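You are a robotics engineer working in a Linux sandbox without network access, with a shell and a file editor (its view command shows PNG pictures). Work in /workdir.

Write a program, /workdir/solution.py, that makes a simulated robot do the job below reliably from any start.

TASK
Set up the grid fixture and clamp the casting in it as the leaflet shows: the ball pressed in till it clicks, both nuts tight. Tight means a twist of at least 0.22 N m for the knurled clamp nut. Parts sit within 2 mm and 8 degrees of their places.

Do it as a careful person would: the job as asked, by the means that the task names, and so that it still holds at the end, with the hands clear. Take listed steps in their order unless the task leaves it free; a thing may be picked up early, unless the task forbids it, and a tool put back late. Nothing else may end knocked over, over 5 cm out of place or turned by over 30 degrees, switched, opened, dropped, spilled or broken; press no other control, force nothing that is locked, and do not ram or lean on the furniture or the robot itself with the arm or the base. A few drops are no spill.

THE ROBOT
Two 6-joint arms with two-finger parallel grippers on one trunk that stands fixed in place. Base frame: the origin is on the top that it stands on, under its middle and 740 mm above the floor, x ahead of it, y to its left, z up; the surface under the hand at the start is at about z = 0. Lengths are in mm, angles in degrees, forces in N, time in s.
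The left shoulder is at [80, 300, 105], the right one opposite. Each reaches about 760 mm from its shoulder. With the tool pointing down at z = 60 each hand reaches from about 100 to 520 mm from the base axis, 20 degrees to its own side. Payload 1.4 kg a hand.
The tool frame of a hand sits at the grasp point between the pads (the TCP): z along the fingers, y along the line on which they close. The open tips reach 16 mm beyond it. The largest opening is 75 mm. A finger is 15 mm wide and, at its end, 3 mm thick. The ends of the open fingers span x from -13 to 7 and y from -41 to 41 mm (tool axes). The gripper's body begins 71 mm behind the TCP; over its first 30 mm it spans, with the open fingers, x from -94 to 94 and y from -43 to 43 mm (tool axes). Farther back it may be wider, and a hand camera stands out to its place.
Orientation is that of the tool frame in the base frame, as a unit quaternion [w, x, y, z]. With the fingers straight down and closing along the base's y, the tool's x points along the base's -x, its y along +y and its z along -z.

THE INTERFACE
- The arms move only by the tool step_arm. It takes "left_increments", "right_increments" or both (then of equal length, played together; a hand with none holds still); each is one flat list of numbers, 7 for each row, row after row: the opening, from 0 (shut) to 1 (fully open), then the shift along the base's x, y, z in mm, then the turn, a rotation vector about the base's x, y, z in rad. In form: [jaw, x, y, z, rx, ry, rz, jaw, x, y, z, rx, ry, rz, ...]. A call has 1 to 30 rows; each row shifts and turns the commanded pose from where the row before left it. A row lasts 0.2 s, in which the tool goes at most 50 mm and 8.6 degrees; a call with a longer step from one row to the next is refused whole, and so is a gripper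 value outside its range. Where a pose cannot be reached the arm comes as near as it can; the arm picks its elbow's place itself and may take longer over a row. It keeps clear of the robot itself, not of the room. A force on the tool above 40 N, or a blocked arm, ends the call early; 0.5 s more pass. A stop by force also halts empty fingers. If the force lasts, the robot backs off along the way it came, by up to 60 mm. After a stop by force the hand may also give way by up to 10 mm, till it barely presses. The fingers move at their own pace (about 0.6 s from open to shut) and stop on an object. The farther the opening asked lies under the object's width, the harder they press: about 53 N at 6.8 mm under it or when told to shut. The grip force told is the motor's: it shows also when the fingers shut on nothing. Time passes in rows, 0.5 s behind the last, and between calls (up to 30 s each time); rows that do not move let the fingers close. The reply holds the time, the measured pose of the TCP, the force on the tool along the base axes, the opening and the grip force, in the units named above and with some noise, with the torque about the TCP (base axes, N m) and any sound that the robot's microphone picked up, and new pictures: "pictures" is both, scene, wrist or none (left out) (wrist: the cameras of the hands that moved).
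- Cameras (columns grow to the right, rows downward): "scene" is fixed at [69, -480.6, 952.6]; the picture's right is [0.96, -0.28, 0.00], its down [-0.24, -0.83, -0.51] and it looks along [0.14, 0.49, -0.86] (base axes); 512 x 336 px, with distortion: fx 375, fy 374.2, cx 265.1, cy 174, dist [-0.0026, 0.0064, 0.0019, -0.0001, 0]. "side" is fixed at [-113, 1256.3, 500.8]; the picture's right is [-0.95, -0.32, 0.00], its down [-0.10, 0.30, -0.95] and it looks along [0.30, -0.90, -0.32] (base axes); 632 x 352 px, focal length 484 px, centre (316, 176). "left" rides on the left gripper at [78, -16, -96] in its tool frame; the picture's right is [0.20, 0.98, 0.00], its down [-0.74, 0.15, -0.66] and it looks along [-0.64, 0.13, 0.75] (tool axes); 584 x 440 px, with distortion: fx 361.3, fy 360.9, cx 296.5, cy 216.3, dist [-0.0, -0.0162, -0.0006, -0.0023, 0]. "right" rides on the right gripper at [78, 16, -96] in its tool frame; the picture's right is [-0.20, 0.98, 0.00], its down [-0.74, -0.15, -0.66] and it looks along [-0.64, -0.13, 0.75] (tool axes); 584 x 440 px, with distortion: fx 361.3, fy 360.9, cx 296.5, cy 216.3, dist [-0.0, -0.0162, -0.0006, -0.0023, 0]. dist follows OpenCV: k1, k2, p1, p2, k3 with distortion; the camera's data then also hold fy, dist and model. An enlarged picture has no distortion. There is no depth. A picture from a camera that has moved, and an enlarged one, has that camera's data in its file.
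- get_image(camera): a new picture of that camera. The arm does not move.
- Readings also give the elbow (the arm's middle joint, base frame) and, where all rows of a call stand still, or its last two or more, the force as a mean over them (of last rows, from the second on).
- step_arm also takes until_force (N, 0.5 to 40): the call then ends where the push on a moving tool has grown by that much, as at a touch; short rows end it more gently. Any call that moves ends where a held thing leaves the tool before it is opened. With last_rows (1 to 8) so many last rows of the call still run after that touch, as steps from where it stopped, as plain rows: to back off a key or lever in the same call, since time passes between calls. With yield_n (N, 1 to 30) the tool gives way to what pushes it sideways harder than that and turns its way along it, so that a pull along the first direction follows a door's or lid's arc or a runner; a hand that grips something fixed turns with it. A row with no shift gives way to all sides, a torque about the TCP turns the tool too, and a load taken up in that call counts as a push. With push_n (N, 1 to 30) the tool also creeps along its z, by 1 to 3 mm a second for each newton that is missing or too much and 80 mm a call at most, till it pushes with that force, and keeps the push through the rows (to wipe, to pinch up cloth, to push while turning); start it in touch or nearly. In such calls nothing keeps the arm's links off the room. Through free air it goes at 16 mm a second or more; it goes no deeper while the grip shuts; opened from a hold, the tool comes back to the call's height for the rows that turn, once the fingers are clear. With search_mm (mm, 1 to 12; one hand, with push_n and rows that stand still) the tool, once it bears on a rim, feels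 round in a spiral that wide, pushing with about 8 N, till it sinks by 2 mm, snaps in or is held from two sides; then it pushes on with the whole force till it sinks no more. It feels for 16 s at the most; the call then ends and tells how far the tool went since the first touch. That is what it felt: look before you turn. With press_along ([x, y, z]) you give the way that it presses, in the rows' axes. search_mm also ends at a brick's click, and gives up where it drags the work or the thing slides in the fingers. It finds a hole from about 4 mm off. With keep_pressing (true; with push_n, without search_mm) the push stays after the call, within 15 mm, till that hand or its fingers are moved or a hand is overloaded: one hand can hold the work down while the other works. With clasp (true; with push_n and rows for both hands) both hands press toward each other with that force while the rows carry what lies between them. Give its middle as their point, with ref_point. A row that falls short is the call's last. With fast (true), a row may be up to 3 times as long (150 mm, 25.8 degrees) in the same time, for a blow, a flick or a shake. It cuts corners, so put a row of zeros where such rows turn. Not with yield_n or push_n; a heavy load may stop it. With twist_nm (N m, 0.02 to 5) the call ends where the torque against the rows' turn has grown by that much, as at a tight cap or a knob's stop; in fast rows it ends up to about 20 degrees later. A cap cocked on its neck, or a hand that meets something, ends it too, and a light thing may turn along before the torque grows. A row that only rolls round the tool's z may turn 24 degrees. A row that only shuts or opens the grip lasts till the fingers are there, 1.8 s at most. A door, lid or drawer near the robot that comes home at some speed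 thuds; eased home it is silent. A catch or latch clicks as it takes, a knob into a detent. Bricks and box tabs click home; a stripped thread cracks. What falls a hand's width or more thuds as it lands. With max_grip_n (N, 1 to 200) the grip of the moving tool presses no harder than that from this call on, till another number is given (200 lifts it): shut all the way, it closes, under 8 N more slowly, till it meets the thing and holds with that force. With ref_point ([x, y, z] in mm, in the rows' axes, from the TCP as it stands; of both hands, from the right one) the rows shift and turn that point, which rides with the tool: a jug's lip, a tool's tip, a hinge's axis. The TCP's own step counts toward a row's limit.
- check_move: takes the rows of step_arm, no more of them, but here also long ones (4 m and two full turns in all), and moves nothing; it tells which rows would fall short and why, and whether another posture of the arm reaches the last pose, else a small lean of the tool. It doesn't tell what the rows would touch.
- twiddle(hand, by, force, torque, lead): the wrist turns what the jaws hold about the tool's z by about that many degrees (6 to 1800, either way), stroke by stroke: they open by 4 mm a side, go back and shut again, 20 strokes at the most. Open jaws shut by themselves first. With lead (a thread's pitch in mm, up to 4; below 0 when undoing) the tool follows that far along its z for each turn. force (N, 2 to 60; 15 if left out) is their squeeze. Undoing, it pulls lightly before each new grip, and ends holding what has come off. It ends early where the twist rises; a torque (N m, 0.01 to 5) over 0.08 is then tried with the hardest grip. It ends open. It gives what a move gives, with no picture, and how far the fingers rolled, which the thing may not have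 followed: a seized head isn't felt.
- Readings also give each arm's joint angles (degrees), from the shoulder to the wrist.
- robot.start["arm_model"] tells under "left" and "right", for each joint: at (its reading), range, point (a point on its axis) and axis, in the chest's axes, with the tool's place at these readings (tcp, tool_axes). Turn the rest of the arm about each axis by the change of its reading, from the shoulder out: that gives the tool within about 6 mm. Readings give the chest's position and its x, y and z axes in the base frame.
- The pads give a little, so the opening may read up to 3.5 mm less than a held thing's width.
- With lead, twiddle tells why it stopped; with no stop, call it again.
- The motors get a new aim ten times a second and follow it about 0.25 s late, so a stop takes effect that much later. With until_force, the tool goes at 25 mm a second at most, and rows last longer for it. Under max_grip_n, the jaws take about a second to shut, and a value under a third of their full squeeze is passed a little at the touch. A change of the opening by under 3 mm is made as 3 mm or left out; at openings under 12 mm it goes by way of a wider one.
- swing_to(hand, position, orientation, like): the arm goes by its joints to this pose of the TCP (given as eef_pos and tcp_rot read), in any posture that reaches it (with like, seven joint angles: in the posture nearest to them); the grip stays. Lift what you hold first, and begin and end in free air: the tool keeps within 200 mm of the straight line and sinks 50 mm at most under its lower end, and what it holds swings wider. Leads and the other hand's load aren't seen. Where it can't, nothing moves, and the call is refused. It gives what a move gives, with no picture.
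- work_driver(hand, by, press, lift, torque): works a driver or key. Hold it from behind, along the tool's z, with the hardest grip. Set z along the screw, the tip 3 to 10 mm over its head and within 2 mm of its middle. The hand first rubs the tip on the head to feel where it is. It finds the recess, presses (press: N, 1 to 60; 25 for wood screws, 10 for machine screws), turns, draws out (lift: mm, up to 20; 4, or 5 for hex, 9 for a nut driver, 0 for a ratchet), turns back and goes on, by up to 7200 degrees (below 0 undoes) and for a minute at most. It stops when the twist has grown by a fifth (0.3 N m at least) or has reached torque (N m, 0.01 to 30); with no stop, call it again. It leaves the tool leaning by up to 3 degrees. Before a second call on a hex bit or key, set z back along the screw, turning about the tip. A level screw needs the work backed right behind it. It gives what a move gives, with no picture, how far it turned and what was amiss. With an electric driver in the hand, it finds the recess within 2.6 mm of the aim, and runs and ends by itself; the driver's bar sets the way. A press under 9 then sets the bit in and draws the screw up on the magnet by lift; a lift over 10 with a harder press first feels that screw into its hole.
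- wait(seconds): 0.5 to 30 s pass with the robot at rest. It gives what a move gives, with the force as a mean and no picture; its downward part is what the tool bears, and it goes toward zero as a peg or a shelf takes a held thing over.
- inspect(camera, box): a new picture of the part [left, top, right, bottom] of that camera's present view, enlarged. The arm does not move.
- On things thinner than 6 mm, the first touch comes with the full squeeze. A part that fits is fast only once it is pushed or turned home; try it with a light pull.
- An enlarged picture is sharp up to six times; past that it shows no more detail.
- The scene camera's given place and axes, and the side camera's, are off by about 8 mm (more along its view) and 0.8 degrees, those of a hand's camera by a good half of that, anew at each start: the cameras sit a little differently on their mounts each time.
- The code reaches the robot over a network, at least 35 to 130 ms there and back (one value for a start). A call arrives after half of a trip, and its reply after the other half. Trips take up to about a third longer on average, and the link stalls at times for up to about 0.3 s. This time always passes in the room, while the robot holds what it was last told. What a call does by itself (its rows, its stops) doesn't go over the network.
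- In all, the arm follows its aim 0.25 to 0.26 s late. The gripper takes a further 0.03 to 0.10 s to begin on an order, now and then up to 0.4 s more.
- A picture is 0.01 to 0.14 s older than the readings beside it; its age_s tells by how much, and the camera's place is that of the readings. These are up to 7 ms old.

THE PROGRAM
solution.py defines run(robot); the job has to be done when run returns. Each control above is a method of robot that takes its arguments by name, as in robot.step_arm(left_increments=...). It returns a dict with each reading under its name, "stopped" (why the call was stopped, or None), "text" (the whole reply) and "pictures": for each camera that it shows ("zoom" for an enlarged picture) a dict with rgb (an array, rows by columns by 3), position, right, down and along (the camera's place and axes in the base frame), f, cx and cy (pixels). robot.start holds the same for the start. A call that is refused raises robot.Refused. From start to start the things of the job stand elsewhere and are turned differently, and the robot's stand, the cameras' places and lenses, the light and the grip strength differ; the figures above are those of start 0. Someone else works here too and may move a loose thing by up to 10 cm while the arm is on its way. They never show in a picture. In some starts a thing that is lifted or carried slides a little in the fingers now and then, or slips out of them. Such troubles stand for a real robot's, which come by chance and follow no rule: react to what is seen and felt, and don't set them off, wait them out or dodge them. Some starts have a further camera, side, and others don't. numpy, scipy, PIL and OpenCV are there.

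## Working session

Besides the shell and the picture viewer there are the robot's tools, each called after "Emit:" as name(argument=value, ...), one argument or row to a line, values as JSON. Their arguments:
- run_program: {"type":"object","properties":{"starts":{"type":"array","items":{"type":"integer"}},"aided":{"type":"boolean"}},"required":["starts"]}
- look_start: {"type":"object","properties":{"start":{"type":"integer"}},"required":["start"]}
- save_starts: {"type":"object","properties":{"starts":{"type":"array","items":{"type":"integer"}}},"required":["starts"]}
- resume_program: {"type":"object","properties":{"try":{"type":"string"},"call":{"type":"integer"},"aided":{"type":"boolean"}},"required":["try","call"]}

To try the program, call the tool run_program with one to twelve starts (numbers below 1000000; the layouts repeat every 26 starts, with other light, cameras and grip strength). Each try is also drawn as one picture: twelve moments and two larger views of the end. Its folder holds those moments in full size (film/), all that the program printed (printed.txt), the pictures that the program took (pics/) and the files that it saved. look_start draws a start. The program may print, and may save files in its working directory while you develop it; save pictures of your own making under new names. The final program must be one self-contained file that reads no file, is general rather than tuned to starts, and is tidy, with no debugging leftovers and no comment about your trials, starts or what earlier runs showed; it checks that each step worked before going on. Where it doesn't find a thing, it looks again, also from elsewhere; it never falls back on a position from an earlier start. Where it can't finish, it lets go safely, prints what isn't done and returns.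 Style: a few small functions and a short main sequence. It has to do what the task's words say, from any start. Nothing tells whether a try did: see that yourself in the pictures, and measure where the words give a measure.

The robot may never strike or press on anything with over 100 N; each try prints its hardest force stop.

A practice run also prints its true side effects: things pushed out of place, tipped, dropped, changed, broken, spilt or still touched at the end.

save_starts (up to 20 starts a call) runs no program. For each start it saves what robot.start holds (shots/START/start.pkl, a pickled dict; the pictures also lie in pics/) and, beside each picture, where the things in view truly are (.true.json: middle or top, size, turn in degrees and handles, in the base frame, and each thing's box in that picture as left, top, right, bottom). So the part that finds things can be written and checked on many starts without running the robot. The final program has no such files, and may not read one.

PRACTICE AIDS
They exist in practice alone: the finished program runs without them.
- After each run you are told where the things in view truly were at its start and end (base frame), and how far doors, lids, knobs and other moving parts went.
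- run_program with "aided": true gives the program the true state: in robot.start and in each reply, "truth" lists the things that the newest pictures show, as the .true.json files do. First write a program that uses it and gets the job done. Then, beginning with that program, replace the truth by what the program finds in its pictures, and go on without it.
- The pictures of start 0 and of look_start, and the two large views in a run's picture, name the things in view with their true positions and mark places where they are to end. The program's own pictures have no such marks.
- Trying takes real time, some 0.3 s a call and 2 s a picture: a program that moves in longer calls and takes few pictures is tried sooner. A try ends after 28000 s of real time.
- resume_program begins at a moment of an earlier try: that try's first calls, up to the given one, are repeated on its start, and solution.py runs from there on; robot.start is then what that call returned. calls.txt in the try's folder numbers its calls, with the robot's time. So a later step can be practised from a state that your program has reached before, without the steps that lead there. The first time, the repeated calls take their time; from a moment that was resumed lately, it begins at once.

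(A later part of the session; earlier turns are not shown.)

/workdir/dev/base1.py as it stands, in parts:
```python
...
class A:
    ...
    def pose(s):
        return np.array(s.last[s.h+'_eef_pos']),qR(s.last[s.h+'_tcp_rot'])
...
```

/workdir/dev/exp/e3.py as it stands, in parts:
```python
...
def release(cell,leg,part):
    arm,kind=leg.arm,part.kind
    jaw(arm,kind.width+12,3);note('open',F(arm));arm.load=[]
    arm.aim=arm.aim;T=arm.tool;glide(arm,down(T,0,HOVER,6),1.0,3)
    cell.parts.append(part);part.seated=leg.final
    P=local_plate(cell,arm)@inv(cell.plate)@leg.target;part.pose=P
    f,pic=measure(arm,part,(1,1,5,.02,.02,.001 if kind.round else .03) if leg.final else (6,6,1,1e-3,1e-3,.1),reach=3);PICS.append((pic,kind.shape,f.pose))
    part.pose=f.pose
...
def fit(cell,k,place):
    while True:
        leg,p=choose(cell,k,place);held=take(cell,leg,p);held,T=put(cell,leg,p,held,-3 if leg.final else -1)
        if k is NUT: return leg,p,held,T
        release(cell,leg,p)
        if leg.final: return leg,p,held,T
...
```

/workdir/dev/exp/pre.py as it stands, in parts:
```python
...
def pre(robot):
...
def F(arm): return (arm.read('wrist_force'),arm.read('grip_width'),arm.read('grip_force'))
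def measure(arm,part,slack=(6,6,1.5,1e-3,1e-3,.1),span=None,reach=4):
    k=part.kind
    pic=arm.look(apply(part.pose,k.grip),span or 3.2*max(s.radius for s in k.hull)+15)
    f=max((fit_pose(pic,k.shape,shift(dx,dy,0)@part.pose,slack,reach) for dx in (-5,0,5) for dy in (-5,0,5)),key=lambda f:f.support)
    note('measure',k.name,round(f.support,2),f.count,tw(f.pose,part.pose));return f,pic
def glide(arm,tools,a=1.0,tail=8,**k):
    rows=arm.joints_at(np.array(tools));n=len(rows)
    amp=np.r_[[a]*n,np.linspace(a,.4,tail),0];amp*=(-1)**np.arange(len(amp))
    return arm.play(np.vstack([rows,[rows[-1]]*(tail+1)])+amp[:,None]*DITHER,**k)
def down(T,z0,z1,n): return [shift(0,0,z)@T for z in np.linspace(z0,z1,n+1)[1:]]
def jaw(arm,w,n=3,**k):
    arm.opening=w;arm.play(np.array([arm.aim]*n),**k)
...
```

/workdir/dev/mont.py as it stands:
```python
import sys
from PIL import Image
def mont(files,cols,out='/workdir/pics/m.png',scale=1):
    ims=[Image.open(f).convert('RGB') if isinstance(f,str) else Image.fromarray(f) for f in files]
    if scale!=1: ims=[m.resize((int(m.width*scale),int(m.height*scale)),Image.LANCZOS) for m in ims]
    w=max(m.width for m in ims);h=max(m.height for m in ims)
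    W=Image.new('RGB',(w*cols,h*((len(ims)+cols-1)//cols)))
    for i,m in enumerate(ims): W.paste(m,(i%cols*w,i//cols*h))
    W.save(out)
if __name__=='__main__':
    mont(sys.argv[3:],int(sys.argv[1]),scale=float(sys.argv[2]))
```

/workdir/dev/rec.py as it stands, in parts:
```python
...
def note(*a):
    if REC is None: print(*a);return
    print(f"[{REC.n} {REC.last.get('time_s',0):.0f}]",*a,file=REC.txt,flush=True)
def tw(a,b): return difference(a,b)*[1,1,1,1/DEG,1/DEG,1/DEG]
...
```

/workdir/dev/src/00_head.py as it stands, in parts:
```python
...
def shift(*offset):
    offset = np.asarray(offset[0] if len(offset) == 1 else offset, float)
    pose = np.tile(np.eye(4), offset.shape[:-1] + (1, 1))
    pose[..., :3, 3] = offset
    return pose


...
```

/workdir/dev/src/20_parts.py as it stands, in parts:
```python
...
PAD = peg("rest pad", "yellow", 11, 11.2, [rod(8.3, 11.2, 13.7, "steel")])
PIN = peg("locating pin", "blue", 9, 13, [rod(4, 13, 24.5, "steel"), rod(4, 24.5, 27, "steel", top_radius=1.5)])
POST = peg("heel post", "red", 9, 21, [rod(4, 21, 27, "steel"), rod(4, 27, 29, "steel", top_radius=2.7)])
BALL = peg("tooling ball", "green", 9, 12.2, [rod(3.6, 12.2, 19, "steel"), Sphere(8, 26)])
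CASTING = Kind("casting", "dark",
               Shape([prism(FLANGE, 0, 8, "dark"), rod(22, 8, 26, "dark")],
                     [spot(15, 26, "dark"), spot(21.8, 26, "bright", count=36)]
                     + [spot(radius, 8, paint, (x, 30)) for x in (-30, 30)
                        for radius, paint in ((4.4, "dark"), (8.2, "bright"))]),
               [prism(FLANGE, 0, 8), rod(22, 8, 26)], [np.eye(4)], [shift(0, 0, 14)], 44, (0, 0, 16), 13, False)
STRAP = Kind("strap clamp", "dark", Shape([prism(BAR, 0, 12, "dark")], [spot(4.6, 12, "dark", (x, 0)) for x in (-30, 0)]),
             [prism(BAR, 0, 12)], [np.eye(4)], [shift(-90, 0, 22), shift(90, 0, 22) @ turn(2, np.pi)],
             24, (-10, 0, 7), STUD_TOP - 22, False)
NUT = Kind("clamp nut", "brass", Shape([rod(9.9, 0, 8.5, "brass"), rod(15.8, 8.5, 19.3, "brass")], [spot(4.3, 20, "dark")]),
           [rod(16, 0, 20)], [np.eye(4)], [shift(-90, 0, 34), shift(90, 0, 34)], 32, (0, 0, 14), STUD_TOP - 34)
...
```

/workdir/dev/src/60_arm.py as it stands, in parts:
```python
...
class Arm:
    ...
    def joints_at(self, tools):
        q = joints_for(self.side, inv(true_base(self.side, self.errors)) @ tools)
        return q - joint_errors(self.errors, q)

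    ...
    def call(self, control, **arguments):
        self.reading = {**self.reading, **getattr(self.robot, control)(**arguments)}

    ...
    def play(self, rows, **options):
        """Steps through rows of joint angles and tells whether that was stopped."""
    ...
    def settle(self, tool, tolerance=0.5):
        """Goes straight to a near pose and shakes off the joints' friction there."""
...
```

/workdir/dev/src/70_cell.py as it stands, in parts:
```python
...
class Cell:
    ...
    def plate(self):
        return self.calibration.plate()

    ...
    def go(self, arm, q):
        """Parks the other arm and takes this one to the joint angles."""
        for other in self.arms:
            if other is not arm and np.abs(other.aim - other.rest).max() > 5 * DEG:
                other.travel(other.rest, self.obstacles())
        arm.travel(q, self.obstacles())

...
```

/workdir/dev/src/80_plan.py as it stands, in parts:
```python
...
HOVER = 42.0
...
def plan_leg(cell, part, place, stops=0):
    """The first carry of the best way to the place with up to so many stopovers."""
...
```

```bash
cd /workdir/dev; cat src/80_plan* exp/pre.py exp/e3.py build.py rec.py
```

```text
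# ---------------------------------------------------------------- choosing grips

TILTS, SPINS = DEG * np.arange(-175, 185, 5), DEG * np.arange(0, 360, 10)
HOVER = 42.0


def grip_pose(kind, tilt, spin):
    """The tool in the part's frame. A tilt turns it about the line on which the fingers close."""
    bend = np.sin(2 * np.abs(tilt))[..., None]
    return (shift(kind.grip + 2 * bend * Z) @ turn(2, spin) @ turn(1, tilt) @ DOWN
            @ shift((-11 - 1.5 * np.abs(bend)) * Z))


def grip_costs(cell, part, pose, hover=HOVER):
    """How awkward each arm, tilt and spin is with the part at this pose; inf where it can't be."""
    tilts, spins = grid(TILTS, SPINS)
    tools = pose @ grip_pose(part.kind, tilts, spins)
    upright = (tools[:, 2, 2] < -0.5) & (np.abs(tools[:, 2, 1]) < 0.36)
    if part.kind is STRAP:
        upright &= np.abs(np.sin(spins)) < 0.01
    floor = cell.floor_under(pose[:3, 3])
    others = [solid for solid in cell.obstacles(part) if solid is not floor]
    costs = np.full((2, len(tools)), np.inf)
    for arm, row in zip(cell.arms, costs):
        q, above = (arm.joints_at(shift(0, 0, z) @ tools[upright]) for z in (0, hover))
        room = np.minimum(joint_room(q), joint_room(above)) / DEG
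        index, q, room = (values[room > 2] for values in (np.flatnonzero(upright), q, room))
        opening = part.kind.width + 14
        gaps = np.minimum(arm.gaps(q, others, opening, []), 3 * arm.gaps(q, [floor], opening, []) + 9)
        row[index] = np.where(gaps > 2, 60 / np.clip(gaps, 2, 14) + 40 / np.minimum(room, 12)
                              + 12 * (1 + tools[index, 2, 2]) + 40 * np.abs(tools[index, 2, 1])
                              + 0.5 * np.abs(q[:, 5]), np.inf)
    return costs.reshape(2, len(TILTS), len(SPINS))


def loosened(kind, costs):
    """A round part can be put down with any spin, however it was gripped."""
    return costs.min(-1, keepdims=True) + np.zeros(costs.shape[-1]) if kind.round else costs


def stopovers(cell, part):
    """Free poses on the bench or the plate where the part can be put down for a new grip."""
    kind, poses = part.kind, []
    spots = [(x, y, -TOP) for x in range(-240, 241, 60) for y in (-150, -215)]
    for x, y, z in spots + [(x, y, 0) for x in (-105, -45, 15) for y in (-45, 45)]:
        for lying, rest in enumerate(kind.rests[:2]):
            turns = [0] if kind.round and not lying else np.arange(8) * np.pi / 4
            poses += [cell.plate @ shift(x, y, z) @ turn(2, angle) @ rest for angle in turns if lying or z < 0]
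    poses = np.array(poses)
    return poses[gaps_between(kind.hull, shift(0, 0, 8) @ poses, cell.obstacles(part)) > 7]


@dataclass
class Leg:
    """One carry: which arm grips how, and where it puts the part."""
    cost: float
    arm: Arm
    grip: np.ndarray
    target: np.ndarray
    release: np.ndarray  # the tool in the target's frame
    final: bool


def plan_leg(cell, part, place, stops=0):
    """The first carry of the best way to the place with up to so many stopovers."""
    kind = part.kind
    targets = [cell.plate @ place, *(stopovers(cell, part) if stops else [])]
    costs = np.array([grip_costs(cell, part, pose, HOVER if index else kind.entry + 12)
                      for index, pose in enumerate(targets)])
    onward = np.r_[0, np.full(len(targets) - 1, np.inf)]
    for _ in range(stops):
        held = loosened(kind, (costs + onward[:, None, None, None]).min(0))
        onward[1:] = (costs[1:] + held).min((1, 2, 3)) + 10
    putting = costs + onward[:, None, None, None]
    total = grip_costs(cell, part, part.pose) + loosened(kind, putting.min(0))
    side, tilt, spin = np.unravel_index(total.argmin(), total.shape)
    choices = np.where(kind.round | (SPINS == SPINS[spin]), putting[:, side, tilt], np.inf)
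    target, last_spin = np.unravel_index(choices.argmin(), choices.shape)
    note("leg", kind.name, round(total.min(), 1), cell.arms[side].name, "tilt", round(TILTS[tilt] / DEG), "spins", round(SPINS[spin] / DEG), round(SPINS[last_spin] / DEG), "to", target, targets[target][:3, 3], targets[target][2, 2].round())
    return Leg(total.min(), cell.arms[side], grip_pose(kind, TILTS[tilt], SPINS[spin]), targets[target],
               grip_pose(kind, TILTS[tilt], SPINS[last_spin]), target == 0)


TRUTH={}
def pre(robot):
    cell=Cell(robot)
    for arm in cell.arms:
        arm.play(arm.rows([np.r_[arm.aim[0],arm.rest[1:]],arm.rest]))
    cell.find_plate()
    cell.furniture[1]=LEAFLET.moved(shift(662,151,0)@turn(2,1*DEG)@shift(-105,0,0))
    for arm in cell.arms: cell.calibrate(arm)
    cell.calibration.pin_plate()
    G=shift(12,-.5,0)@turn(2,.017)
    cell.furniture=[s.moved(cell.plate) for s in PLATE.solids]+[cell.furniture[1].moved(G),BLOCK.moved(G@shift(330,360,0)@turn(2,np.pi/2))]
    for k,x,y,a in [(PAD,415,449,0),(PAD,190,254,0),(PAD,154,162,0),(PIN,473,181,0),(PIN,255,358,0),(POST,428,298,0),(POST,166,434,0),(BALL,514,18,165),(CASTING,490,-173,104),(STRAP,194,-298,-164),(STRAP,189,-10,139),(NUT,359,-123,0),(NUT,482,-339,0)]:
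        cell.parts.append(Part(k,G@shift(x,y,0)@turn(2,a*DEG)@(shift(-10,0,0)@k.rests[1] if k is BALL else shift(3.5,0,0) if k is STRAP else k.rests[0])))
    return cell
def grip_pose(kind,tilt,spin,zg=11): return shift(kind.grip)@turn(2,spin)@turn(1,tilt)@DOWN@shift(0,0,-zg)
def best_spin(cell,arm,part,pose,tilt,spins=None,hover=45,zg=11):
    spins=DEG*np.arange(0,360,10) if spins is None else np.array(spins)
    T=pose@grip_pose(part.kind,tilt*DEG,spins,zg)
    q=arm.joints_at(T);q2=arm.joints_at(shift(0,0,hover)@T)
    room=np.minimum(joint_room(q),joint_room(q2))/DEG;ok=room>2
    gap=np.full(len(q),-99.);gap[ok]=arm.gaps(q[ok],cell.obstacles(part)[1:],part.kind.width+20,[])
    sc=np.minimum(room,15)+np.minimum(gap,8)*3-np.abs(np.nan_to_num(q[:,5]))
    i=sc.argmax();note('spin',spins[i]/DEG,'room',room[i],'gap',gap[i],'q',q[i]/DEG)
    return spins[i]
def F(arm): return (arm.read('wrist_force'),arm.read('grip_width'),arm.read('grip_force'))
def measure(arm,part,slack=(6,6,1.5,1e-3,1e-3,.1),span=None,reach=4):
    k=part.kind
    pic=arm.look(apply(part.pose,k.grip),span or 3.2*max(s.radius for s in k.hull)+15)
    f=max((fit_pose(pic,k.shape,shift(dx,dy,0)@part.pose,slack,reach) for dx in (-5,0,5) for dy in (-5,0,5)),key=lambda f:f.support)
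    note('measure',k.name,round(f.support,2),f.count,tw(f.pose,part.pose));return f,pic
def glide(arm,tools,a=1.0,tail=8,**k):
    rows=arm.joints_at(np.array(tools));n=len(rows)
    amp=np.r_[[a]*n,np.linspace(a,.4,tail),0];amp*=(-1)**np.arange(len(amp))
    return arm.play(np.vstack([rows,[rows[-1]]*(tail+1)])+amp[:,None]*DITHER,**k)
def down(T,z0,z1,n): return [shift(0,0,z)@T for z in np.linspace(z0,z1,n+1)[1:]]
def jaw(arm,w,n=3,**k):
    arm.opening=w;arm.play(np.array([arm.aim]*n),**k)
def pick(cell,arm,part,tilt,spins=None,zg=11,**k):
    kind=part.kind;spin=best_spin(cell,arm,part,part.pose,tilt,spins,zg=zg)
    G=grip_pose(kind,tilt*DEG,spin,zg);arm.opening=min(75,kind.width+24)
    cell.go(arm,arm.joints_at(shift(0,0,45)@part.pose@G));arm.settle(shift(0,0,45)@part.pose@G,9)
    f,_=measure(arm,part,(6,6,1,1e-3,1e-3,1e-3 if kind.round and part.pose[2,2]>.5 else .1));part.pose=f.pose;T=part.pose@G
    glide(arm,down(T,45,0,10),1.2,12);note('at grip',tw(arm.tool,T),F(arm))
    jaw(arm,0,5,**k);note('shut',tw(arm.tool,T),F(arm))
    held=inv(arm.tool)@part.pose
    arm.play(arm.joints_at(np.array(down(T,0,45,4))));note('lifted',tw(arm.tool,T),F(arm))
    cell.parts.remove(part);arm.load=[s.moved(held) for s in kind.hull]
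    return inhand(arm,kind,held),spin
def inhand(arm,kind,held):
    pic=arm.look(apply(arm.tool@held,kind.grip),2.6*max(s.radius for s in kind.hull)+25)
    f=fit_pose(pic,kind.shape,pic.tool@held,[2,1,2,1*DEG,4*DEG,1*DEG],3,pic.tool)
    h=inv(pic.tool)@f.pose;note('in hand',round(f.support,2),f.count,tw(h,held),'origin',h[:3,3]);PICS.append((pic,kind.shape,f.pose))
    return h
PICS=[]
def local_plate(cell,arm,held=None,kind=None):
    pic=arm.look()
    if kind: pic.screens+=[s.moved(pic.tool@held) for s in kind.hull]
    pic.screens+=[s.moved(p.pose) for p in cell.parts if p.seated for s in p.kind.hull]
    f=fit_pose(pic,PLATE,cell.plate,[3]*3+[.5*DEG]*3,2.5);note('local plate',round(f.support,2),f.count,tw(f.pose,cell.plate));PICS.append((pic,PLATE,f.pose))
    return f.pose
def spun(P,tool_nominal,held):
    """tool pose that puts the held round part's axis on P's, with least change"""
    cur=tool_nominal@held;v=np.cross(cur[:3,2],P[:3,2]);c=motion(np.r_[0,0,0,v])@cur;c[:3,3]=P[:3,3]
    return c@inv(held)
def take(cell,leg,part,**k):
    arm,kind=leg.arm,part.kind;arm.opening=min(75,kind.width+20)
    cell.go(arm,arm.joints_at(shift(0,0,HOVER)@part.pose@leg.grip));arm.settle(shift(0,0,HOVER)@part.pose@leg.grip,9)
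    f,_=measure(arm,part,(6,6,1,1e-3,1e-3,1e-3 if kind.round and part.pose[2,2]>.5 else .1));part.pose=f.pose;T=part.pose@leg.grip
    glide(arm,down(T,HOVER,0,8),1.1,8);note('at grip',tw(arm.tool,T),F(arm))
    jaw(arm,0,4,**k);note('shut',tw(arm.tool,T),F(arm))
    held=inv(arm.tool)@part.pose
    arm.play(arm.joints_at(np.array(down(T,0,HOVER,4))));note('lifted',tw(arm.tool,T),F(arm))
    cell.parts.remove(part);arm.load=[s.moved(held) for s in kind.hull]
    return held
def put(cell,leg,part,held,deep=-3):
    arm,kind=leg.arm,part.kind;P=leg.target;T=P@leg.release;e=kind.entry if leg.final else 0
    cell.go(arm,arm.joints_at(shift(0,0,e+25)@T));glide(arm,down(T,e+25,e+7,4),1.3,12);arm.aim=arm.joints
    for attempt in range(3):
        held=inhand(arm,kind,held);P=local_plate(cell,arm,held,kind)@inv(cell.plate)@leg.target
        T=spun(P,T,held) if kind.round and P[2,2]>.5 else P@inv(held)
        arm.settle(shift(0,0,e+4)@T,9);note('hover',tw(arm.tool,T),F(arm))
        n=20;ph=np.arange(n)*2.4;r=1.2*np.sqrt(np.clip(np.arange(n)-3,0,9)/9)
        glide(arm,[shift(a*np.cos(b),a*np.sin(b),z)@T for a,b,z in zip(r,ph,np.linspace(e+4,max(e-13,deep),n))],1.0,2);d=tw(arm.tool,T);note('  down',d,F(arm))
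        if d[2]<e-3 or not leg.final or kind is NUT: break
        glide(arm,down(T,e-13,e+6,5),1.0,4);arm.aim=arm.joints
    if leg.final and kind is not NUT:
        glide(arm,down(T,max(e-13,deep),deep,8),.9,2);note('  home',tw(arm.tool,T),F(arm))
    part.pose=P
    return held,T
def release(cell,leg,part):
    arm,kind=leg.arm,part.kind
    jaw(arm,kind.width+12,3);note('open',F(arm));arm.load=[]
    arm.aim=arm.aim;T=arm.tool;glide(arm,down(T,0,HOVER,6),1.0,3)
    cell.parts.append(part);part.seated=leg.final
    P=local_plate(cell,arm)@inv(cell.plate)@leg.target;part.pose=P
    f,pic=measure(arm,part,(1,1,5,.02,.02,.001 if kind.round else .03) if leg.final else (6,6,1,1e-3,1e-3,.1),reach=3);PICS.append((pic,kind.shape,f.pose))
    part.pose=f.pose
def choose(cell,k,place):
    leg,p=min([(plan_leg(cell,p,place),p) for p in cell.parts if p.kind is k and not p.seated],key=lambda x:x[0].cost)
    if leg.cost>60: leg=plan_leg(cell,p,place,2)
    return leg,p
def fit(cell,k,place):
    while True:
        leg,p=choose(cell,k,place);held=take(cell,leg,p);held,T=put(cell,leg,p,held,-3 if leg.final else -1)
        if k is NUT: return leg,p,held,T
        release(cell,leg,p)
        if leg.final: return leg,p,held,T
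def run(robot):
    cell=pre(robot);L,R=cell.arms
    note('calibrated')
    for k in (PAD,PIN,POST,BALL):
        for place in k.places: leg,p,held,T=fit(cell,k,place)
    note('BALL IN')
import sys,glob,re,os
d=os.path.dirname(os.path.abspath(__file__))
s=''.join(open(f).read() for f in sorted(glob.glob(d+'/src/*.py')))
if sys.argv[1:]==['final']:
    s=re.sub(r'(?m)^ *note\(.*\n','',s).rstrip()+'\n'
else:
    for f in sys.argv[1:]:
        if ':' not in f: s+='\n'+open(f).read()
    s+=open(d+'/rec.py').read()
    for f in sys.argv[1:]:
        if ':' in f: s=s.replace('RESUME=None',f"RESUME=('/workdir/runs/{f.split(':')[0]}/log.pkl',{f.split(':')[1]})")
compile(s,'s','exec');open(d+'/../solution.py','w').write(s)

# ---- development recorder
import pickle as _pk, time as _tm, traceback as _tb
np.set_printoptions(precision=2,suppress=True,linewidth=200)
RESUME=None
def _dec(r): return {**r,'pictures':{c:{**p,'rgb':cv2.imdecode(p['rgb'],1)} for c,p in r.get('pictures',{}).items()}}
class Rec:
    def __init__(s,robot):
        s._r=robot;s.old=[]
        if RESUME:
            f=open(RESUME[0],'rb');s.old=[_pk.load(f) for _ in range(RESUME[1]+1)];robot.start=_dec(s.old[0][2])
        s.Refused=robot.Refused;s.start=robot.start;s.f=open('log.pkl','wb');s.n=0;s.txt=open('notes.txt','w');s.put('start',{},robot.start)
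    def put(s,name,k,r):
        r=dict(r);r['pictures']={c:{**p,'rgb':cv2.imencode('.png',p['rgb'],[cv2.IMWRITE_PNG_COMPRESSION,1])[1]} for c,p in (r.get('pictures') or {}).items()}
        _pk.dump((name,k,r),s.f);s.f.flush();s.last=r
    def __getattr__(s,name):
        def f(**k):
            s.n+=1
            try:
                if s.n<len(s.old):
                    assert s.old[s.n][0]==name,(s.n,name,s.old[s.n][0])
                    if 'refused' in s.old[s.n][2]: raise s.Refused(s.old[s.n][2]['refused'])
                    r=_dec(s.old[s.n][2])
                else: r=getattr(s._r,name)(**k)
            except s.Refused as e:
                s.put(name,k,{'refused':str(e)});note('REFUSED',name,e);raise
            s.put(name,k,r)
            x=[l for l in r['text'].split('\n') if not l.startswith(('left','right','time','chest'))]
            if name not in('inspect','get_image') and (x or r.get('stopped')): note('  >',name,r.get('stopped'),x)
            return r
        return f
REC=None
def note(*a):
    if REC is None: print(*a);return
    print(f"[{REC.n} {REC.last.get('time_s',0):.0f}]",*a,file=REC.txt,flush=True)
def tw(a,b): return difference(a,b)*[1,1,1,1/DEG,1/DEG,1/DEG]
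_run=run
def run(robot):
    global REC
    REC=Rec(robot);t=_tm.time();c=_tm.process_time()
    try: _run(REC)
    except Exception: note(_tb.format_exc());print(_tb.format_exc()[-600:])
    print('calls',REC.n,'real',round(_tm.time()-t),'cpu',round(_tm.process_time()-c))
```

```bash
cd /workdir; tail -5 runs/012_start0/calls.txt; head -5 runs/012_start0/calls.txt; wc -l runs/012_start0/calls.txt; tail -40 runs/012_start0/notes.txt; cat dev/lib.py dev/fake.py dev/off.py dev/t15.py; ls start0/pics shots/0 shots/0/pics
```

```text
208 521.6 s step_arm
209 523.0 s step_arm
210 525.6 s step_arm
211 525.7 s get_image
212 525.9 s inspect
1 4.1 s step_arm
2 8.1 s step_arm
3 14.7 s step_arm
4 16.8 s step_arm
5 17.7 s step_arm
212 runs/012_start0/calls.txt
[162 0] leg heel post 26.8 left tilt -10 spins 70 0 to 0 [362.05 -49.89  22.  ] 1.0
[165 0] measure heel post 0.69 282 [ 1.65  4.32 -0.35  0.01  0.01  0.  ]
[166 408] at grip [-0.07 -0.09  0.54  0.05 -0.01 -0.11] (array([-0.5,  1.3, -1.2]), array(37.8), array(0.))
[167 410] shut [-0.5   0.2   0.53 -0.05 -0.08  0.06] (array([-0.5, -0.1,  0.1]), array(16.8), array(53.))
[168 411] lifted [-0.87 -0.56 37.41 -0.41  0.22  0.06] (array([ 0.1,  0.6, -3.6]), array(16.8), array(52.8))
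[171 0] in hand 0.74 222 [-0.65  0.7   0.01  0.5   1.02 -0.07] origin [ 0.68  0.19 18.42]
[172 0] local plate 1.0 471 [-1.35 -1.29 -0.2  -0.07  0.01 -0.14]
[173 427] hover [ 0.16 -0.64 14.09  0.13  0.3  -0.06] (array([-0.6, -0.1, -1.3]), array(16.8), array(53.3))
[174 432]   down [ 1.51 -0.32  2.7  -0.7  -0.42 -0.23] (array([ 1.9, -2.6, -0.1]), array(16.8), array(52.9))
[175 435]   home [ 0.7  -0.69  2.23 -0.58 -0.31 -0.24] (array([ 1.4, -2.5,  1. ]), array(16.8), array(53.4))
[176 436] open (array([ 0.7, -1.3,  0.5]), array(29.7), array(0.))
[178 0] local plate 1.0 309 [-1.07 -0.75 -0.49 -0.03  0.14  0.02]
[179 0] measure heel post 0.43 189 [-0.16  0.3  -0.06  0.76  0.33  0.  ]
[179 0] leg tooling ball inf left tilt -175 spins 0 0 to 0 [301.64 -20.71  22.  ] 1.0
[179 0] leg tooling ball 59.3 left tilt 65 spins 180 180 to 145 [313.97 174.47  31.  ] 0.0
[182 0] measure tooling ball 0.53 228 [ 0.04 -2.11  0.05 -0.   -0.01 -0.18]
[183 459] at grip [-0.05 -0.68  0.75  0.   -0.37  0.06] (array([-0.4,  0.6,  0.7]), array(37.8), array(0.1))
[184 460] shut [-0.74 -0.25  1.63  0.13 -0.11  0.21] (array([-3.8,  2.8,  0.4]), array(16.5), array(53.3))
[185 462] lifted [-1.27 -1.05 41.6   0.06 -0.15 -0.07] (array([-5.4,  3.2, -3. ]), array(16.5), array(52.7))
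[188 0] in hand 0.56 156 [ 0.07 -0.34 -0.26 -0.07 -0.22 -0.16] origin [-6.16  0.01 15.46]
[189 0] local plate 1.0 386 [ 0.83 -0.91  1.49 -0.1  -0.34 -0.22]
[190 475] hover [ 0.15 -0.07  4.12  0.11 -0.11  0.02] (array([ 1.6, -0.3, -0.9]), array(16.5), array(52.9))
[191 480]   down [ 0.43  0.69 -0.32 -0.23  0.12  0.09] (array([ 0.2, -1.3,  0. ]), array(16.5), array(52.8))
[192 481] open (array([ 1.3, -2. ,  1. ]), array(29.4), array(0.1))
[194 0] local plate 0.94 526 [ 2.67  1.11  1.37 -0.13 -0.26  0.13]
[195 0] measure tooling ball 0.57 255 [ 0.27  4.96 -0.91 -0.   -0.   -0.25]
[195 0] leg tooling ball 28.7 left tilt 40 spins 180 300 to 0 [301.64 -20.71  22.  ] 1.0
[198 0] measure tooling ball 0.32 127 [-1.74 -1.73  2.22 -0.    0.   -0.07]
[199 496] at grip [-0.37 -0.79  0.9  -0.18  0.   -0.31] (array([ 1.6, -0.2,  0.1]), array(37.5), array(0.1))
[200 498] shut [-0.06  0.11  0.81 -0.13  0.   -0.1 ] (array([-0.4,  0.6,  0.2]), array(16.5), array(53.7))
[201 499] lifted [-1.53  2.12 36.24  0.47  0.63 -0.04] (array([ 1.1, -0.3, -2.9]), array(16.5), array(53.3))
[204 0] in hand 0.31 81 [ 0.53  0.19  0.59 -0.24  1.48 -0.21] origin [-3.38  0.12 17.51]
[205 0] local plate 1.0 304 [-1.63  0.79  0.84  0.31  0.05 -0.09]
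[206 514] hover [ 0.52 -0.21 15.57  0.23  0.08 -0.12] (array([ 0.4,  3.5, -0.1]), array(16.5), array(53.3))
[207 519]   down [ 1.35  0.44  2.49 -0.58 -0.26 -0.15] (array([ 0.4,  0. , -1.5]), array(16.5), array(52.5))
[208 522]   home [-0.16 -0.26  1.6  -0.47 -0.23 -0.17] (array([-1. ,  4.5,  0.1]), array(16.5), array(52.7))
[209 523] open (array([ 0. , -0.3, -0.2]), array(30.6), array(0.))
[211 0] local plate 1.0 406 [-1.19  1.31  0.9   0.29  0.04 -0.02]
[212 0] measure tooling ball 0.31 100 [ 0.01  0.06  1.23  0.03 -0.08  0.  ]
[212 0] BALL IN
import glob,os,pickle,sys
_d=os.path.dirname(os.path.abspath(__file__))
for _f in sorted(glob.glob(_d+'/src/*.py')):
    exec(compile(open(_f).read(),_f,'exec'))
from mont import mont
np.set_printoptions(precision=2,suppress=True,linewidth=170)
def draw(pic,shape,pose,im=None,s=1,col=(255,0,255)):
    if im is None: im=cv2.resize(np.clip(255*(pic.rgb/255)**.75,0,255).astype(np.uint8),None,fx=s,fy=s,interpolation=cv2.INTER_CUBIC)
    b=inv(pose)
    P,_,_,pa=shape.edge_points(apply(b,pic.eye),[x.moved(b) for x in pic.screens],max(.5,4/s/pic.scale(pose[:3,3])))
    for u,p in zip((pic.project(apply(pose,P))+.5)*s-.5,pa):
        if np.abs(u).max()<5000: cv2.circle(im,(int(round(u[0])),int(round(u[1]))),1 if s>1 else 0,(0,255,255) if p=='steel' else col,-1)
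    return im
def crop(im,u,r):
    return cv2.getRectSubPix(im,(2*r,2*r),(float(round(u[0]))+.5,float(round(u[1]))+.5))
def note(*a): print(*a)
def tw(a,b): return difference(a,b)*[1,1,1,1/DEG,1/DEG,1/DEG]
def load(run):
    out=[]
    with open(glob.glob(f'/workdir/runs/{run}*/log.pkl')[0],'rb') as f:
        while True:
            try: out.append(pickle.load(f))
            except EOFError: return out
def dec(r):
    return {**r,'pictures':{c:{**p,'rgb':cv2.imdecode(p['rgb'],1)} for c,p in r.get('pictures',{}).items()}}
def gam(m,g=.75): return np.clip(255*(np.clip(m,0,255)/255)**g,0,255).astype(np.uint8)
from lib import *
class Fake:
    class Refused(Exception): pass
    def __init__(s,n): s.start=pickle.load(open(f'../shots/{n}/start.pkl','rb'))
class End(BaseException): pass
class Replay:
    class Refused(Exception): pass
    def __init__(s,run,upto=10**9):
        s.L=load(run);s.start=dec(s.L[0][2]);s.n=0;s.upto=upto
    def __getattr__(s,name):
        def f(**k):
            s.n+=1
            if s.n>=len(s.L) or s.n>s.upto: raise End
            n,kk,r=s.L[s.n]
            if n!=name: print('MISMATCH',s.n,n,name);raise End
            if 'refused' in r: raise s.Refused(r['refused'])
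            return dec(r)
        return f
def frame(tb,name):
    while tb:
        if tb.tb_frame.f_code.co_name==name: return tb.tb_frame.f_locals
        tb=tb.tb_next
from fake import *
import time,lib
def qpose(L,h):
    T=shift(L[h+'_eef_pos']);w,x,y,z=L[h+'_tcp_rot'];T[:3,:3]=Rotation.from_quat([x,y,z,w]).as_matrix();return T
def mkpic(L,cal,name=None):
    h=L['h'];side=1 if h=='left' else -1
    q=joints_for(side,qpose(L,h));C=shift(L['cmd'][0]);C[:3,:3]=L['cmd'][1]
    lead=np.clip((joints_for(side,C)-q)/(.3*DEG),-1,1)
    p=Picture(list(L['pictures'].values())[0],[.97,1,1.11] if side>0 else [1.02,1,1.05])
    p.joints=(q,lead);p.side=side;p.width=L[h+'_grip_width']
    return cal.place(p)
def quiet():
    lib.note=lambda *a:None
from off import *
import json
def truth(s):
    T={}
    for f in glob.glob(f'../shots/{s}/pics/*.true.json'):
        for t in json.load(open(f))['things']: T[(t['name'],tuple(t['centre']))]=t
    return list(T.values())
def kind_of(t): return next((k for k in KINDS if k.name.split()[-1]==t['name'].split()[-1]),None)
def true_pose(t):
    k=kind_of(t);T=shift(*t['centre'][:2],0)@turn(2,t['yaw']*DEG)
    if t['tilt']==90: return T@shift(-10 if k is BALL else 0,0,0)@k.rests[1]
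    if t['tilt']==180: return T@k.rests[2]
    return T@(shift(3.5,0,0) if k is STRAP else k.rests[0])
def mkcell(s,off=(0,0)):
    cell=Cell(Fake(s));T=truth(s)
    b=[t for t in T if 'block' in t['name']][0];lf=[t for t in T if 'leaf' in t['name']]
    yaw=-45 if b['yaw']==-45 else -90
    P=shift(*b['centre'][:2],0)@turn(2,yaw*DEG)@shift(270+off[0],20+off[1],0)
    cell.calibration.values[-3:]=*P[:2,3],yaw*DEG
    cell.furniture=[x.moved(cell.plate) for x in PLATE.solids]+[BLOCK.moved(shift(*b['centre'][:2],0)@turn(2,b['yaw']*DEG))]
    if lf: cell.furniture.append(LEAFLET.moved(shift(*lf[0]['centre'][:2],0)@turn(2,(lf[0]['yaw']+90)*DEG)@shift(-100,0,0)))
    cell.parts=[Part(kind_of(t),true_pose(t)) for t in T if kind_of(t)]
    return cell
if __name__=='__main__':
  quiet()
  for s in map(int,sys.argv[1:]):
    cell=mkcell(s);out=[];t=time.time()
    for k in KINDS:
        for place in k.places:
            free=[p for p in cell.parts if p.kind is k and not p.seated]
            legs=[(plan_leg(cell,p,place),p) for p in free];leg,p=min(legs,key=lambda x:x[0].cost);txt=''
            for n in range(4):
                if leg.cost>60: leg=plan_leg(cell,p,place,2)
                txt+=f"{leg.arm.name[0]}{leg.cost:.0f}"+('' if leg.final else '>'+'TP'[int(leg.target[2,3]>25)]+'lu'[int(leg.target[2,2]>.5)])
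                if leg.final or leg.cost==np.inf: break
                p.pose=leg.target;leg=plan_leg(cell,p,place)
            out.append(k.name.split()[-1][:3]+':'+txt);p.pose=cell.plate@place;p.seated=True
    print(s,round(time.time()-t),' '.join(out),flush=True)
shots/0:
pics
start.pkl

shots/0/pics:
000_left.json
000_left.png
000_left.true.json
000_right.json
000_right.png
000_right.true.json
000_scene.json
000_scene.png
000_scene.true.json
000_side.json
000_side.png
000_side.true.json

start0/pics:
000_left.json
000_left.png
000_right.json
000_right.png
000_scene.json
000_scene.png
000_side.json
000_side.png
```

View /workdir/start0/pics/000_scene.png

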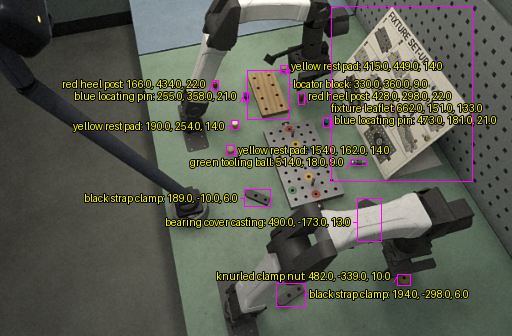

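```bash
cd /workdir/dev; cat > exp/e4.py <<'EOF'
_run3=run
def press(cell,leg,part):
    part.seated=False
    leg=plan_leg(cell,part,BALL.places[0]);arm=leg.arm
    arm.opening=40
    T=part.pose@leg.grip
    cell.go(arm,arm.joints_at(shift(0,0,HOVER)@T));arm.settle(shift(0,0,HOVER)@T,9)
    f,_=measure(arm,part,(6,6,1,1e-3,1e-3,1e-3));part.pose=f.pose;T=part.pose@leg.grip
    glide(arm,down(T,HOVER,0,8),1.1,8);note('at grip',tw(arm.tool,T),F(arm))
    jaw(arm,0,4);note('shut',tw(arm.tool,T),F(arm))
    for n in (10,18,26,30):
        arm.play(np.array([arm.aim]*10),push_n=n,press_along=[0,0,-1]);note('press',n,tw(arm.tool,T),F(arm),arm.reading['text'])
        if 'click' in arm.reading['text']: break
    arm.aim=arm.joints
    arm.play(np.array([arm.aim]*3));note('after',tw(arm.tool,T),F(arm))
    cell.parts.remove(part);leg.target=cell.plate@BALL.places[0]
    release(cell,leg,part)
def run(robot):
    cell=pre(robot);L,R=cell.arms
    for k in (PAD,PIN,POST,BALL):
        for place in k.places: leg,p,held,T=fit(cell,k,place)
    note('BALL IN')
    press(cell,leg,p)
    for k in (CASTING,STRAP):
        for place in k.places: leg,p,held,T=fit(cell,k,place)
    note('STRAPS ON')
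    for place in NUT.places:
        leg,p,held,T=fit(cell,NUT,place);arm=leg.arm
        for i in range(3):
            arm.call('twiddle',hand=arm.name,by=1800,force=15,torque=0.3,lead=1.25);arm.aim=arm.joints;note('twiddle',tw(arm.tool,T),F(arm),arm.reading['text'])
        arm.opening=50
        release(cell,leg,p)
EOF
python3 build.py exp/pre.py exp/e3.py exp/e4.py 012_start0:212
```

```text
(no output)
```

Emit:
resume_program(
  try="012_start0",
  call=212,
)

```text
start 0: the program ran to its end; ended at 1103 s after 115 calls; force stops 0; side effects: none; picture: runs/013_start0/film.png
truly, at the start (base frame, mm): yellow rest pad middle [415.0, 449.0, 14.0], turned -64.0 degrees; yellow rest pad middle [190.0, 254.0, 14.0], turned -18.0 degrees; yellow rest pad middle [154.0, 162.0, 14.0], turned 31.0 degrees; blue locating pin middle [473.0, 181.0, 21.0], turned 113.0 degrees; blue locating pin middle [255.0, 358.0, 21.0], turned 153.0 degrees; red heel post middle [428.0, 298.0, 22.0], turned -160.0 degrees; red heel post middle [166.0, 434.0, 22.0], turned -19.0 degrees; bearing cover casting middle [490.0, -173.0, 13.0], turned 104.0 degrees; black strap clamp middle [194.0, -298.0, 6.0], turned -164.0 degrees; black strap clamp middle [189.0, -10.0, 6.0], turned 139.0 degrees; green tooling ball middle [514.0, 18.0, 9.0], turned 165.0 degrees; knurled clamp nut middle [359.0, -123.0, 10.0], turned 37.0 degrees; knurled clamp nut middle [482.0, -339.0, 10.0], turned -157.0 degrees; locator block middle [330.0, 360.0, 9.0], turned -90.0 degrees; fixture leaflet middle [662.0, 151.0, 133.0], turned -89.0 degrees
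truly, at the end (base frame, mm): yellow rest pad middle [320.0, 65.0, 22.0], turned -83.0 degrees; yellow rest pad middle [350.0, 5.0, 22.0], turned -118.0 degrees; yellow rest pad middle [350.0, 125.0, 22.0], turned -9.0 degrees; blue locating pin middle [380.0, 35.0, 29.0], turned 126.0 degrees; blue locating pin middle [380.0, 95.0, 29.0], turned 147.0 degrees; red heel post middle [350.0, 185.0, 30.0], turned 101.0 degrees; red heel post middle [350.0, -55.0, 30.0], turned -178.0 degrees; bearing cover casting middle [350.0, 64.0, 49.0], turned -89.0 degrees; black strap clamp middle [350.0, -28.0, 49.0], turned 92.0 degrees; black strap clamp middle [350.0, 159.0, 49.0], turned -90.0 degrees; green tooling ball middle [290.0, -25.0, 32.0], turned -116.0 degrees; knurled clamp nut middle [350.0, 155.0, 72.0], turned 25.0 degrees; knurled clamp nut middle [350.0, -25.0, 72.0], turned 163.0 degrees; fixture leaflet middle [662.0, 151.0, 133.0], turned -89.0 degrees; locator block middle [330.0, 360.0, 9.0], turned -90.0 degrees
calls 327 real 656 cpu 26
```

```bash
cd /workdir; sed -n '/BALL IN/,$p' runs/013_start0/notes.txt | grep -v -E '^(left|right|time|chest)' | cut -c1-330
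```

```text
[212 0] BALL IN
[212 0] leg tooling ball 15.7 left tilt -5 spins 30 30 to 0 [301.64 -20.71  22.  ] 1.0
[215 0] measure tooling ball 0.35 122 [-0.52 -1.9  -0.19  0.   -0.   -0.  ]
[216 559] at grip [ 2.6  -0.76  1.33 -0.54 -0.36  0.26] (array([ 0. , -0.9,  0.9]), array(40.5), array(0.))
[217 561] shut [ 2.4  -0.54  1.22 -0.38 -0.3   0.26] (array([ 0.7,  0.8, -0.1]), array(16.5), array(53.2))
[218 564] press 10 [ 2.34 -0.5   0.38 -1.01 -0.68  0.35] (array([ 2.4, -3.6, 10.1]), array(16.5), array(52.6)) time_s: 563.8
[219 566]   > step_arm None ['heard: snap']
[219 566] press 18 [ 1.62 -0.67 -1.11 -1.74 -1.07  0.32] (array([ 1.5, -2.7, 15. ]), array(16.5), array(52.8)) time_s: 566.4
heard: snap
[220 569] press 26 [ 1.65 -0.83 -2.51 -2.85 -1.9   0.23] (array([-0.1,  0.4, 24.5]), array(16.5), array(52.9)) time_s: 569.0
[221 572] press 30 [ 0.6  -0.34 -6.2  -2.91 -2.    0.2 ] (array([-1.9,  1.6, 28.8]), array(16.5), array(53.6)) time_s: 571.6
[222 573] after [ 0.33 -0.44 -6.34 -2.88 -1.97  0.17] (array([-1.6,  1.4, 29.1]), array(16.5), array(53.6))
[223 574] open (array([-0.7,  1.2, 29.4]), array(30.3), array(0.1))
[225 0] local plate 1.0 285 [-0.41 -0.27 -1.28  0.02  0.01  0.08]
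[226 0] measure tooling ball 0.36 135 [ 0.16 -0.44 -0.25 -0.11  0.27  0.  ]
[226 0] leg casting 26.9 right tilt -25 spins 190 190 to 0 [360.41  70.1   36.  ] 1.0
[230 0] measure casting 0.65 444 [ 0.09 -0.21 -1.22  0.04 -0.01 -0.75]
[231 598] at grip [ 0.72  0.98  2.93  0.13 -0.41  0.19] (array([1.2, 0.4, 1.4]), array(63.9), array(0.))
[232 600] shut [-0.03  0.66  2.72  0.04 -0.07  0.3 ] (array([-0.5, -1. ,  0.3]), array(45.), array(52.5))
[233 601] lifted [-3.42 -0.76 29.58 -0.68  1.6   0.25] (array([-5.4, -2.9, -8.2]), array(45.), array(53.))
[236 0] in hand 0.51 334 [ 0.99  0.98 -1.57 -0.51 -1.27  0.73] origin [ 8.33  0.67 26.65]
[237 0] local plate 1.0 174 [-0.33  0.81 -0.13  0.09  0.19  0.11]
[239 622] hover [-1.15 -0.84  9.31 -0.88  0.78 -0.01] (array([ 2.6,  1.9, -5.6]), array(45.), array(52.4))
[240 628]   down [-1.75 -0.1   1.91 -0.02  0.16 -0.09] (array([-2.3, -2.7, -5.8]), array(45.), array(52.7))
[241 630]   home [-0.88 -0.67  1.71  0.27 -0.02 -0.25] (array([ 1.7,  1.6, -3.2]), array(45.), array(52.8))
[242 632] open (array([-0.1,  0.5, -1.8]), array(56.1), array(0.))
[244 0] local plate 1.0 379 [-0.61  0.7   0.02  0.11  0.06  0.07]
[245 0] measure casting 0.79 348 [-0.7   1.02 -1.32 -0.26  0.48 -0.46]
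[245 0] leg strap clamp inf left tilt -175 spins 0 0 to 0 [359.18 160.09  44.  ] 1.0
[245 0] leg strap clamp 20.8 left tilt -5 spins 180 180 to 0 [359.18 160.09  44.  ] 1.0
[252 0] measure strap clamp 0.94 268 [-1.36 -0.26 -0.71  0.01 -0.01 -0.76]
[253 669] at grip [-0.47 -0.13  2.1  -0.35  0.07  0.24] (array([ 0.3, -1. ,  0.5]), array(44.4), array(0.1))
[254 670] shut [-0.31 -0.08  2.05 -0.24  0.04  0.35] (array([ 0.1,  0. , -0.7]), array(23.7), array(52.8))
[255 672] lifted [-0.82  1.5  33.1   0.94  0.61  0.33] (array([ 0.3, -0.3, -3.6]), array(23.7), array(52.6))
[258 0] in hand 0.79 222 [-0.12 -0.24 -0.06  0.13 -0.27  0.07] origin [10.5   0.15 19.07]
[259 0] local plate 1.0 429 [-0.38  0.82 -0.38  0.11 -0.17 -0.11]
[260 686] hover [-0.51  1.72 23.28  0.22  0.34  0.41] (array([ 0.5, -0.3, -1.2]), array(23.7), array(52.8))
[261 691]   down [ 0.96  0.81  7.69 -0.22 -0.11 -0.32] (array([ 2.6, -1.8,  0.8]), array(23.7), array(52.7))
[262 694]   home [-0.23  0.09 -1.14 -0.16 -0.23 -0.26] (array([-0.1,  0.1, -1.5]), array(23.7), array(52.9))
[263 695] open (array([-0.2,  0.6, -0.2]), array(35.7), array(0.1))
[265 0] local plate 1.0 305 [ 0.19  1.45 -0.11  0.08 -0.12  0.03]
[266 0] measure strap clamp 0.71 198 [ 0.03  0.81 -2.01  0.63 -0.38 -0.23]
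[266 0] leg strap clamp 33.5 right tilt 25 spins 180 180 to 0 [361.64 -19.89  44.  ] 1.0
[271 0] measure strap clamp 0.73 206 [-3.1  -0.2   1.17 -0.01 -0.   -0.1 ]
[272 721] at grip [-0.15  0.57  0.65 -0.01 -0.05 -0.14] (array([ 1.3,  0.9, -0.2]), array(44.1), array(0.1))
[273 723] shut [-0.13  0.3   0.74 -0.04 -0.05 -0.29] (array([0.1, 1.2, 0.2]), array(23.7), array(53.))
[274 724] lifted [ 1.76  1.29 35.07 -0.01 -0.21 -0.27] (array([-0.9, -0.8, -4. ]), array(23.7), array(53.4))
[277 0] in hand 0.49 99 [-1.06  0.3   0.09 -0.21  0.71 -0.27] origin [ 4.71 -0.08 22.31]
[278 0] local plate 0.98 334 [-0.55  1.17 -0.12  0.03  0.02  0.25]
[279 738] hover [-0.78 -0.74 22.47 -0.13  0.11  0.42] (array([-4. , -1.2, -2.5]), array(23.7), array(52.6))
[280 743]   down [-0.03  0.72 10.76  0.08 -0.63  0.52] (array([ 1.3,  0.4, -0.4]), array(23.7), array(52.4))
[281 746]   home [-0.47  0.54 -0.48  0.17 -0.51  0.5 ] (array([ 2.1,  0.2, -1.5]), array(23.7), array(52.7))
[282 748] open (array([ 1. , -0.2, -0.1]), array(35.7), array(0.1))
[284 0] local plate 0.99 366 [-1.06  1.45  0.05  0.06  0.12  0.3 ]
[285 0] measure strap clamp 0.48 135 [-0.47  0.73 -0.6  -0.82  0.09  0.58]
[285 0] STRAPS ON
[285 0] leg clamp nut 18.7 left tilt -20 spins 280 0 to 0 [359.18 160.09  56.  ] 1.0
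[285 0] leg clamp nut 20.0 right tilt -30 spins 350 180 to 0 [359.18 160.09  56.  ] 1.0
[290 0] measure clamp nut 0.78 242 [-2.76 -2.34  0.29 -0.01 -0.   -0.  ]
[291 774] at grip [ 1.06  1.13 -1.08 -0.02 -0.04  0.39] (array([ 3.4, -3.5, -0.1]), array(51.6), array(0.))
[292 776] shut [ 1.21  1.24 -1.16 -0.11  0.02  0.39] (array([ 1.4, -0.9, -0.5]), array(30.9), array(52.6))
[293 777] lifted [ 2.61  0.83 47.24 -0.79 -0.48  0.4 ] (array([-3.8,  5.1, -2.2]), array(30.9), array(52.5))
[296 0] in hand 0.8 217 [-0.54  1.36 -0.23  0.32 -1.06  0.22] origin [ 2.98 -0.08 23.17]
[297 0] local plate 1.0 280 [-1.09 -1.03  0.18  0.05  0.14 -0.29]
[298 790] hover [ 1.06 -1.02 11.9  -0.22 -0.18 -0.06] (array([ 0.7, -0.4, -0.6]), array(30.9), array(53.3))
[299 795]   down [ 0.17  0.88  5.86 -0.67 -0.76  0.56] (array([-0.8,  0.2,  3.3]), array(30.9), array(53.7))
[300 844]   > twiddle the grip shut on nothing ['fingers rolled: 30.0', 'strokes: 1', 'stopped: the grip shut on nothing']
[300 844] twiddle [ -2.99  -7.93  -6.37  -1.68 -15.2  -43.9 ] (array([-2. , -1.1,  1.8]), array(31.8), array(13.1)) time_s: 843.6
fingers rolled: 30.0
strokes: 1
stopped: the grip shut on nothing
[301 917]   > twiddle None ['fingers rolled: 3.0', 'strokes: 3']
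[301 917] twiddle [ -4.58 -17.62 -20.03  -0.64 -18.1  -50.31] (array([ 0.9, -0.2,  1.3]), array(74.7), array(0.1)) time_s: 916.8
fingers rolled: 3.0
strokes: 3
[302 931]   > twiddle the grip shut on nothing ['fingers rolled: 0.0', 'strokes: 0', 'stopped: the grip shut on nothing']
[302 931] twiddle [ -8.05 -23.02 -22.91  -0.99 -18.42 -53.03] (array([ 0.4, -1.2,  1.1]), array(33.3), array(9.)) time_s: 930.8
fingers rolled: 0.0
strokes: 0
stopped: the grip shut on nothing
[303 932] open (array([ 0.3, -1.2,  1.6]), array(44.4), array(0.))
[305 0] local plate 1.0 263 [ 0.17  0.04  0.64  0.04  0.03 -0.02]
[306 0] measure clamp nut 0.76 212 [-0.28 -0.02  6.29  0.22  0.68  0.  ]
[306 0] leg clamp nut 18.1 right tilt -10 spins 350 180 to 0 [361.64 -19.89  56.  ] 1.0
[311 0] measure clamp nut 0.81 235 [-1.02 -0.86  0.2  -0.    0.    0.  ]
[312 957] at grip [ 0.63  0.08  3.13 -0.14 -0.5   0.21] (array([ 0.3, -1.1, -0.2]), array(51.6), array(0.1))
[313 959] shut [ 0.74  0.64  3.13 -0.14 -0.5   0.2 ] (array([0. , 0.3, 0.3]), array(30.9), array(52.9))
[314 960] lifted [-1.79  1.43 33.45  0.02  0.94  0.35] (array([-5.4,  0.3, -3.4]), array(30.9), array(52.6))
[317 0] in hand 0.87 213 [-0.37  0.72  0.06  0.2  -0.64 -0.82] origin [ 3.48  0.   27.78]
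[318 0] local plate 1.0 248 [ 0.36 -0.37 -0.34 -0.01 -0.04  0.01]
[319 974] hover [-0.27 -0.36 11.78 -0.32  0.05 -0.13] (array([0.4, 0.3, 0.1]), array(30.9), array(53.))
[320 979]   down [-0.72  1.2   6.75  0.79 -0.34  0.02] (array([1.7, 1.2, 3.7]), array(30.9), array(52.8))
[321 1044]   > twiddle None ['fingers rolled: 152.0', 'strokes: 4']
[321 1044] twiddle [  -0.44    0.41  -27.26   -1.38   29.57 -172.71] (array([ 0.1, -1.1,  0.1]), array(74.7), array(0.)) time_s: 1044.2
fingers rolled: 152.0
strokes: 4
[322 1078]   > twiddle the arm has no room for the strokes ['fingers rolled: 3.0', 'strokes: 3', 'stopped: the arm has no room for the strokes']
[322 1078] twiddle [   0.75   -8.44  -41.11   -1.64   27.72 -173.91] (array([ 2.7,  1.9, -0.1]), array(24.), array(15.6)) time_s: 1077.5
fingers rolled: 3.0
strokes: 3
stopped: the arm has no room for the strokes
[323 1101]   > twiddle the arm has no room for the strokes ['fingers rolled: 3.0', 'strokes: 3', 'stopped: the arm has no room for the strokes']
[323 1101] twiddle [   0.87  -11.23  -46.42   -1.95   27.38 -174.31] (array([3.1, 2.1, 1.5]), array(23.1), array(15.9)) time_s: 1100.7
fingers rolled: 3.0
strokes: 3
stopped: the arm has no room for the strokes
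[324 1102] open (array([2.6, 2.2, 2. ]), array(44.1), array(0.1))
[326 0] local plate 0.96 378 [ 1.55  0.47 -0.66 -0.02  0.14 -0.24]
[327 0] measure clamp nut 0.77 211 [0.05 0.23 6.19 0.03 0.04 0.  ]
```

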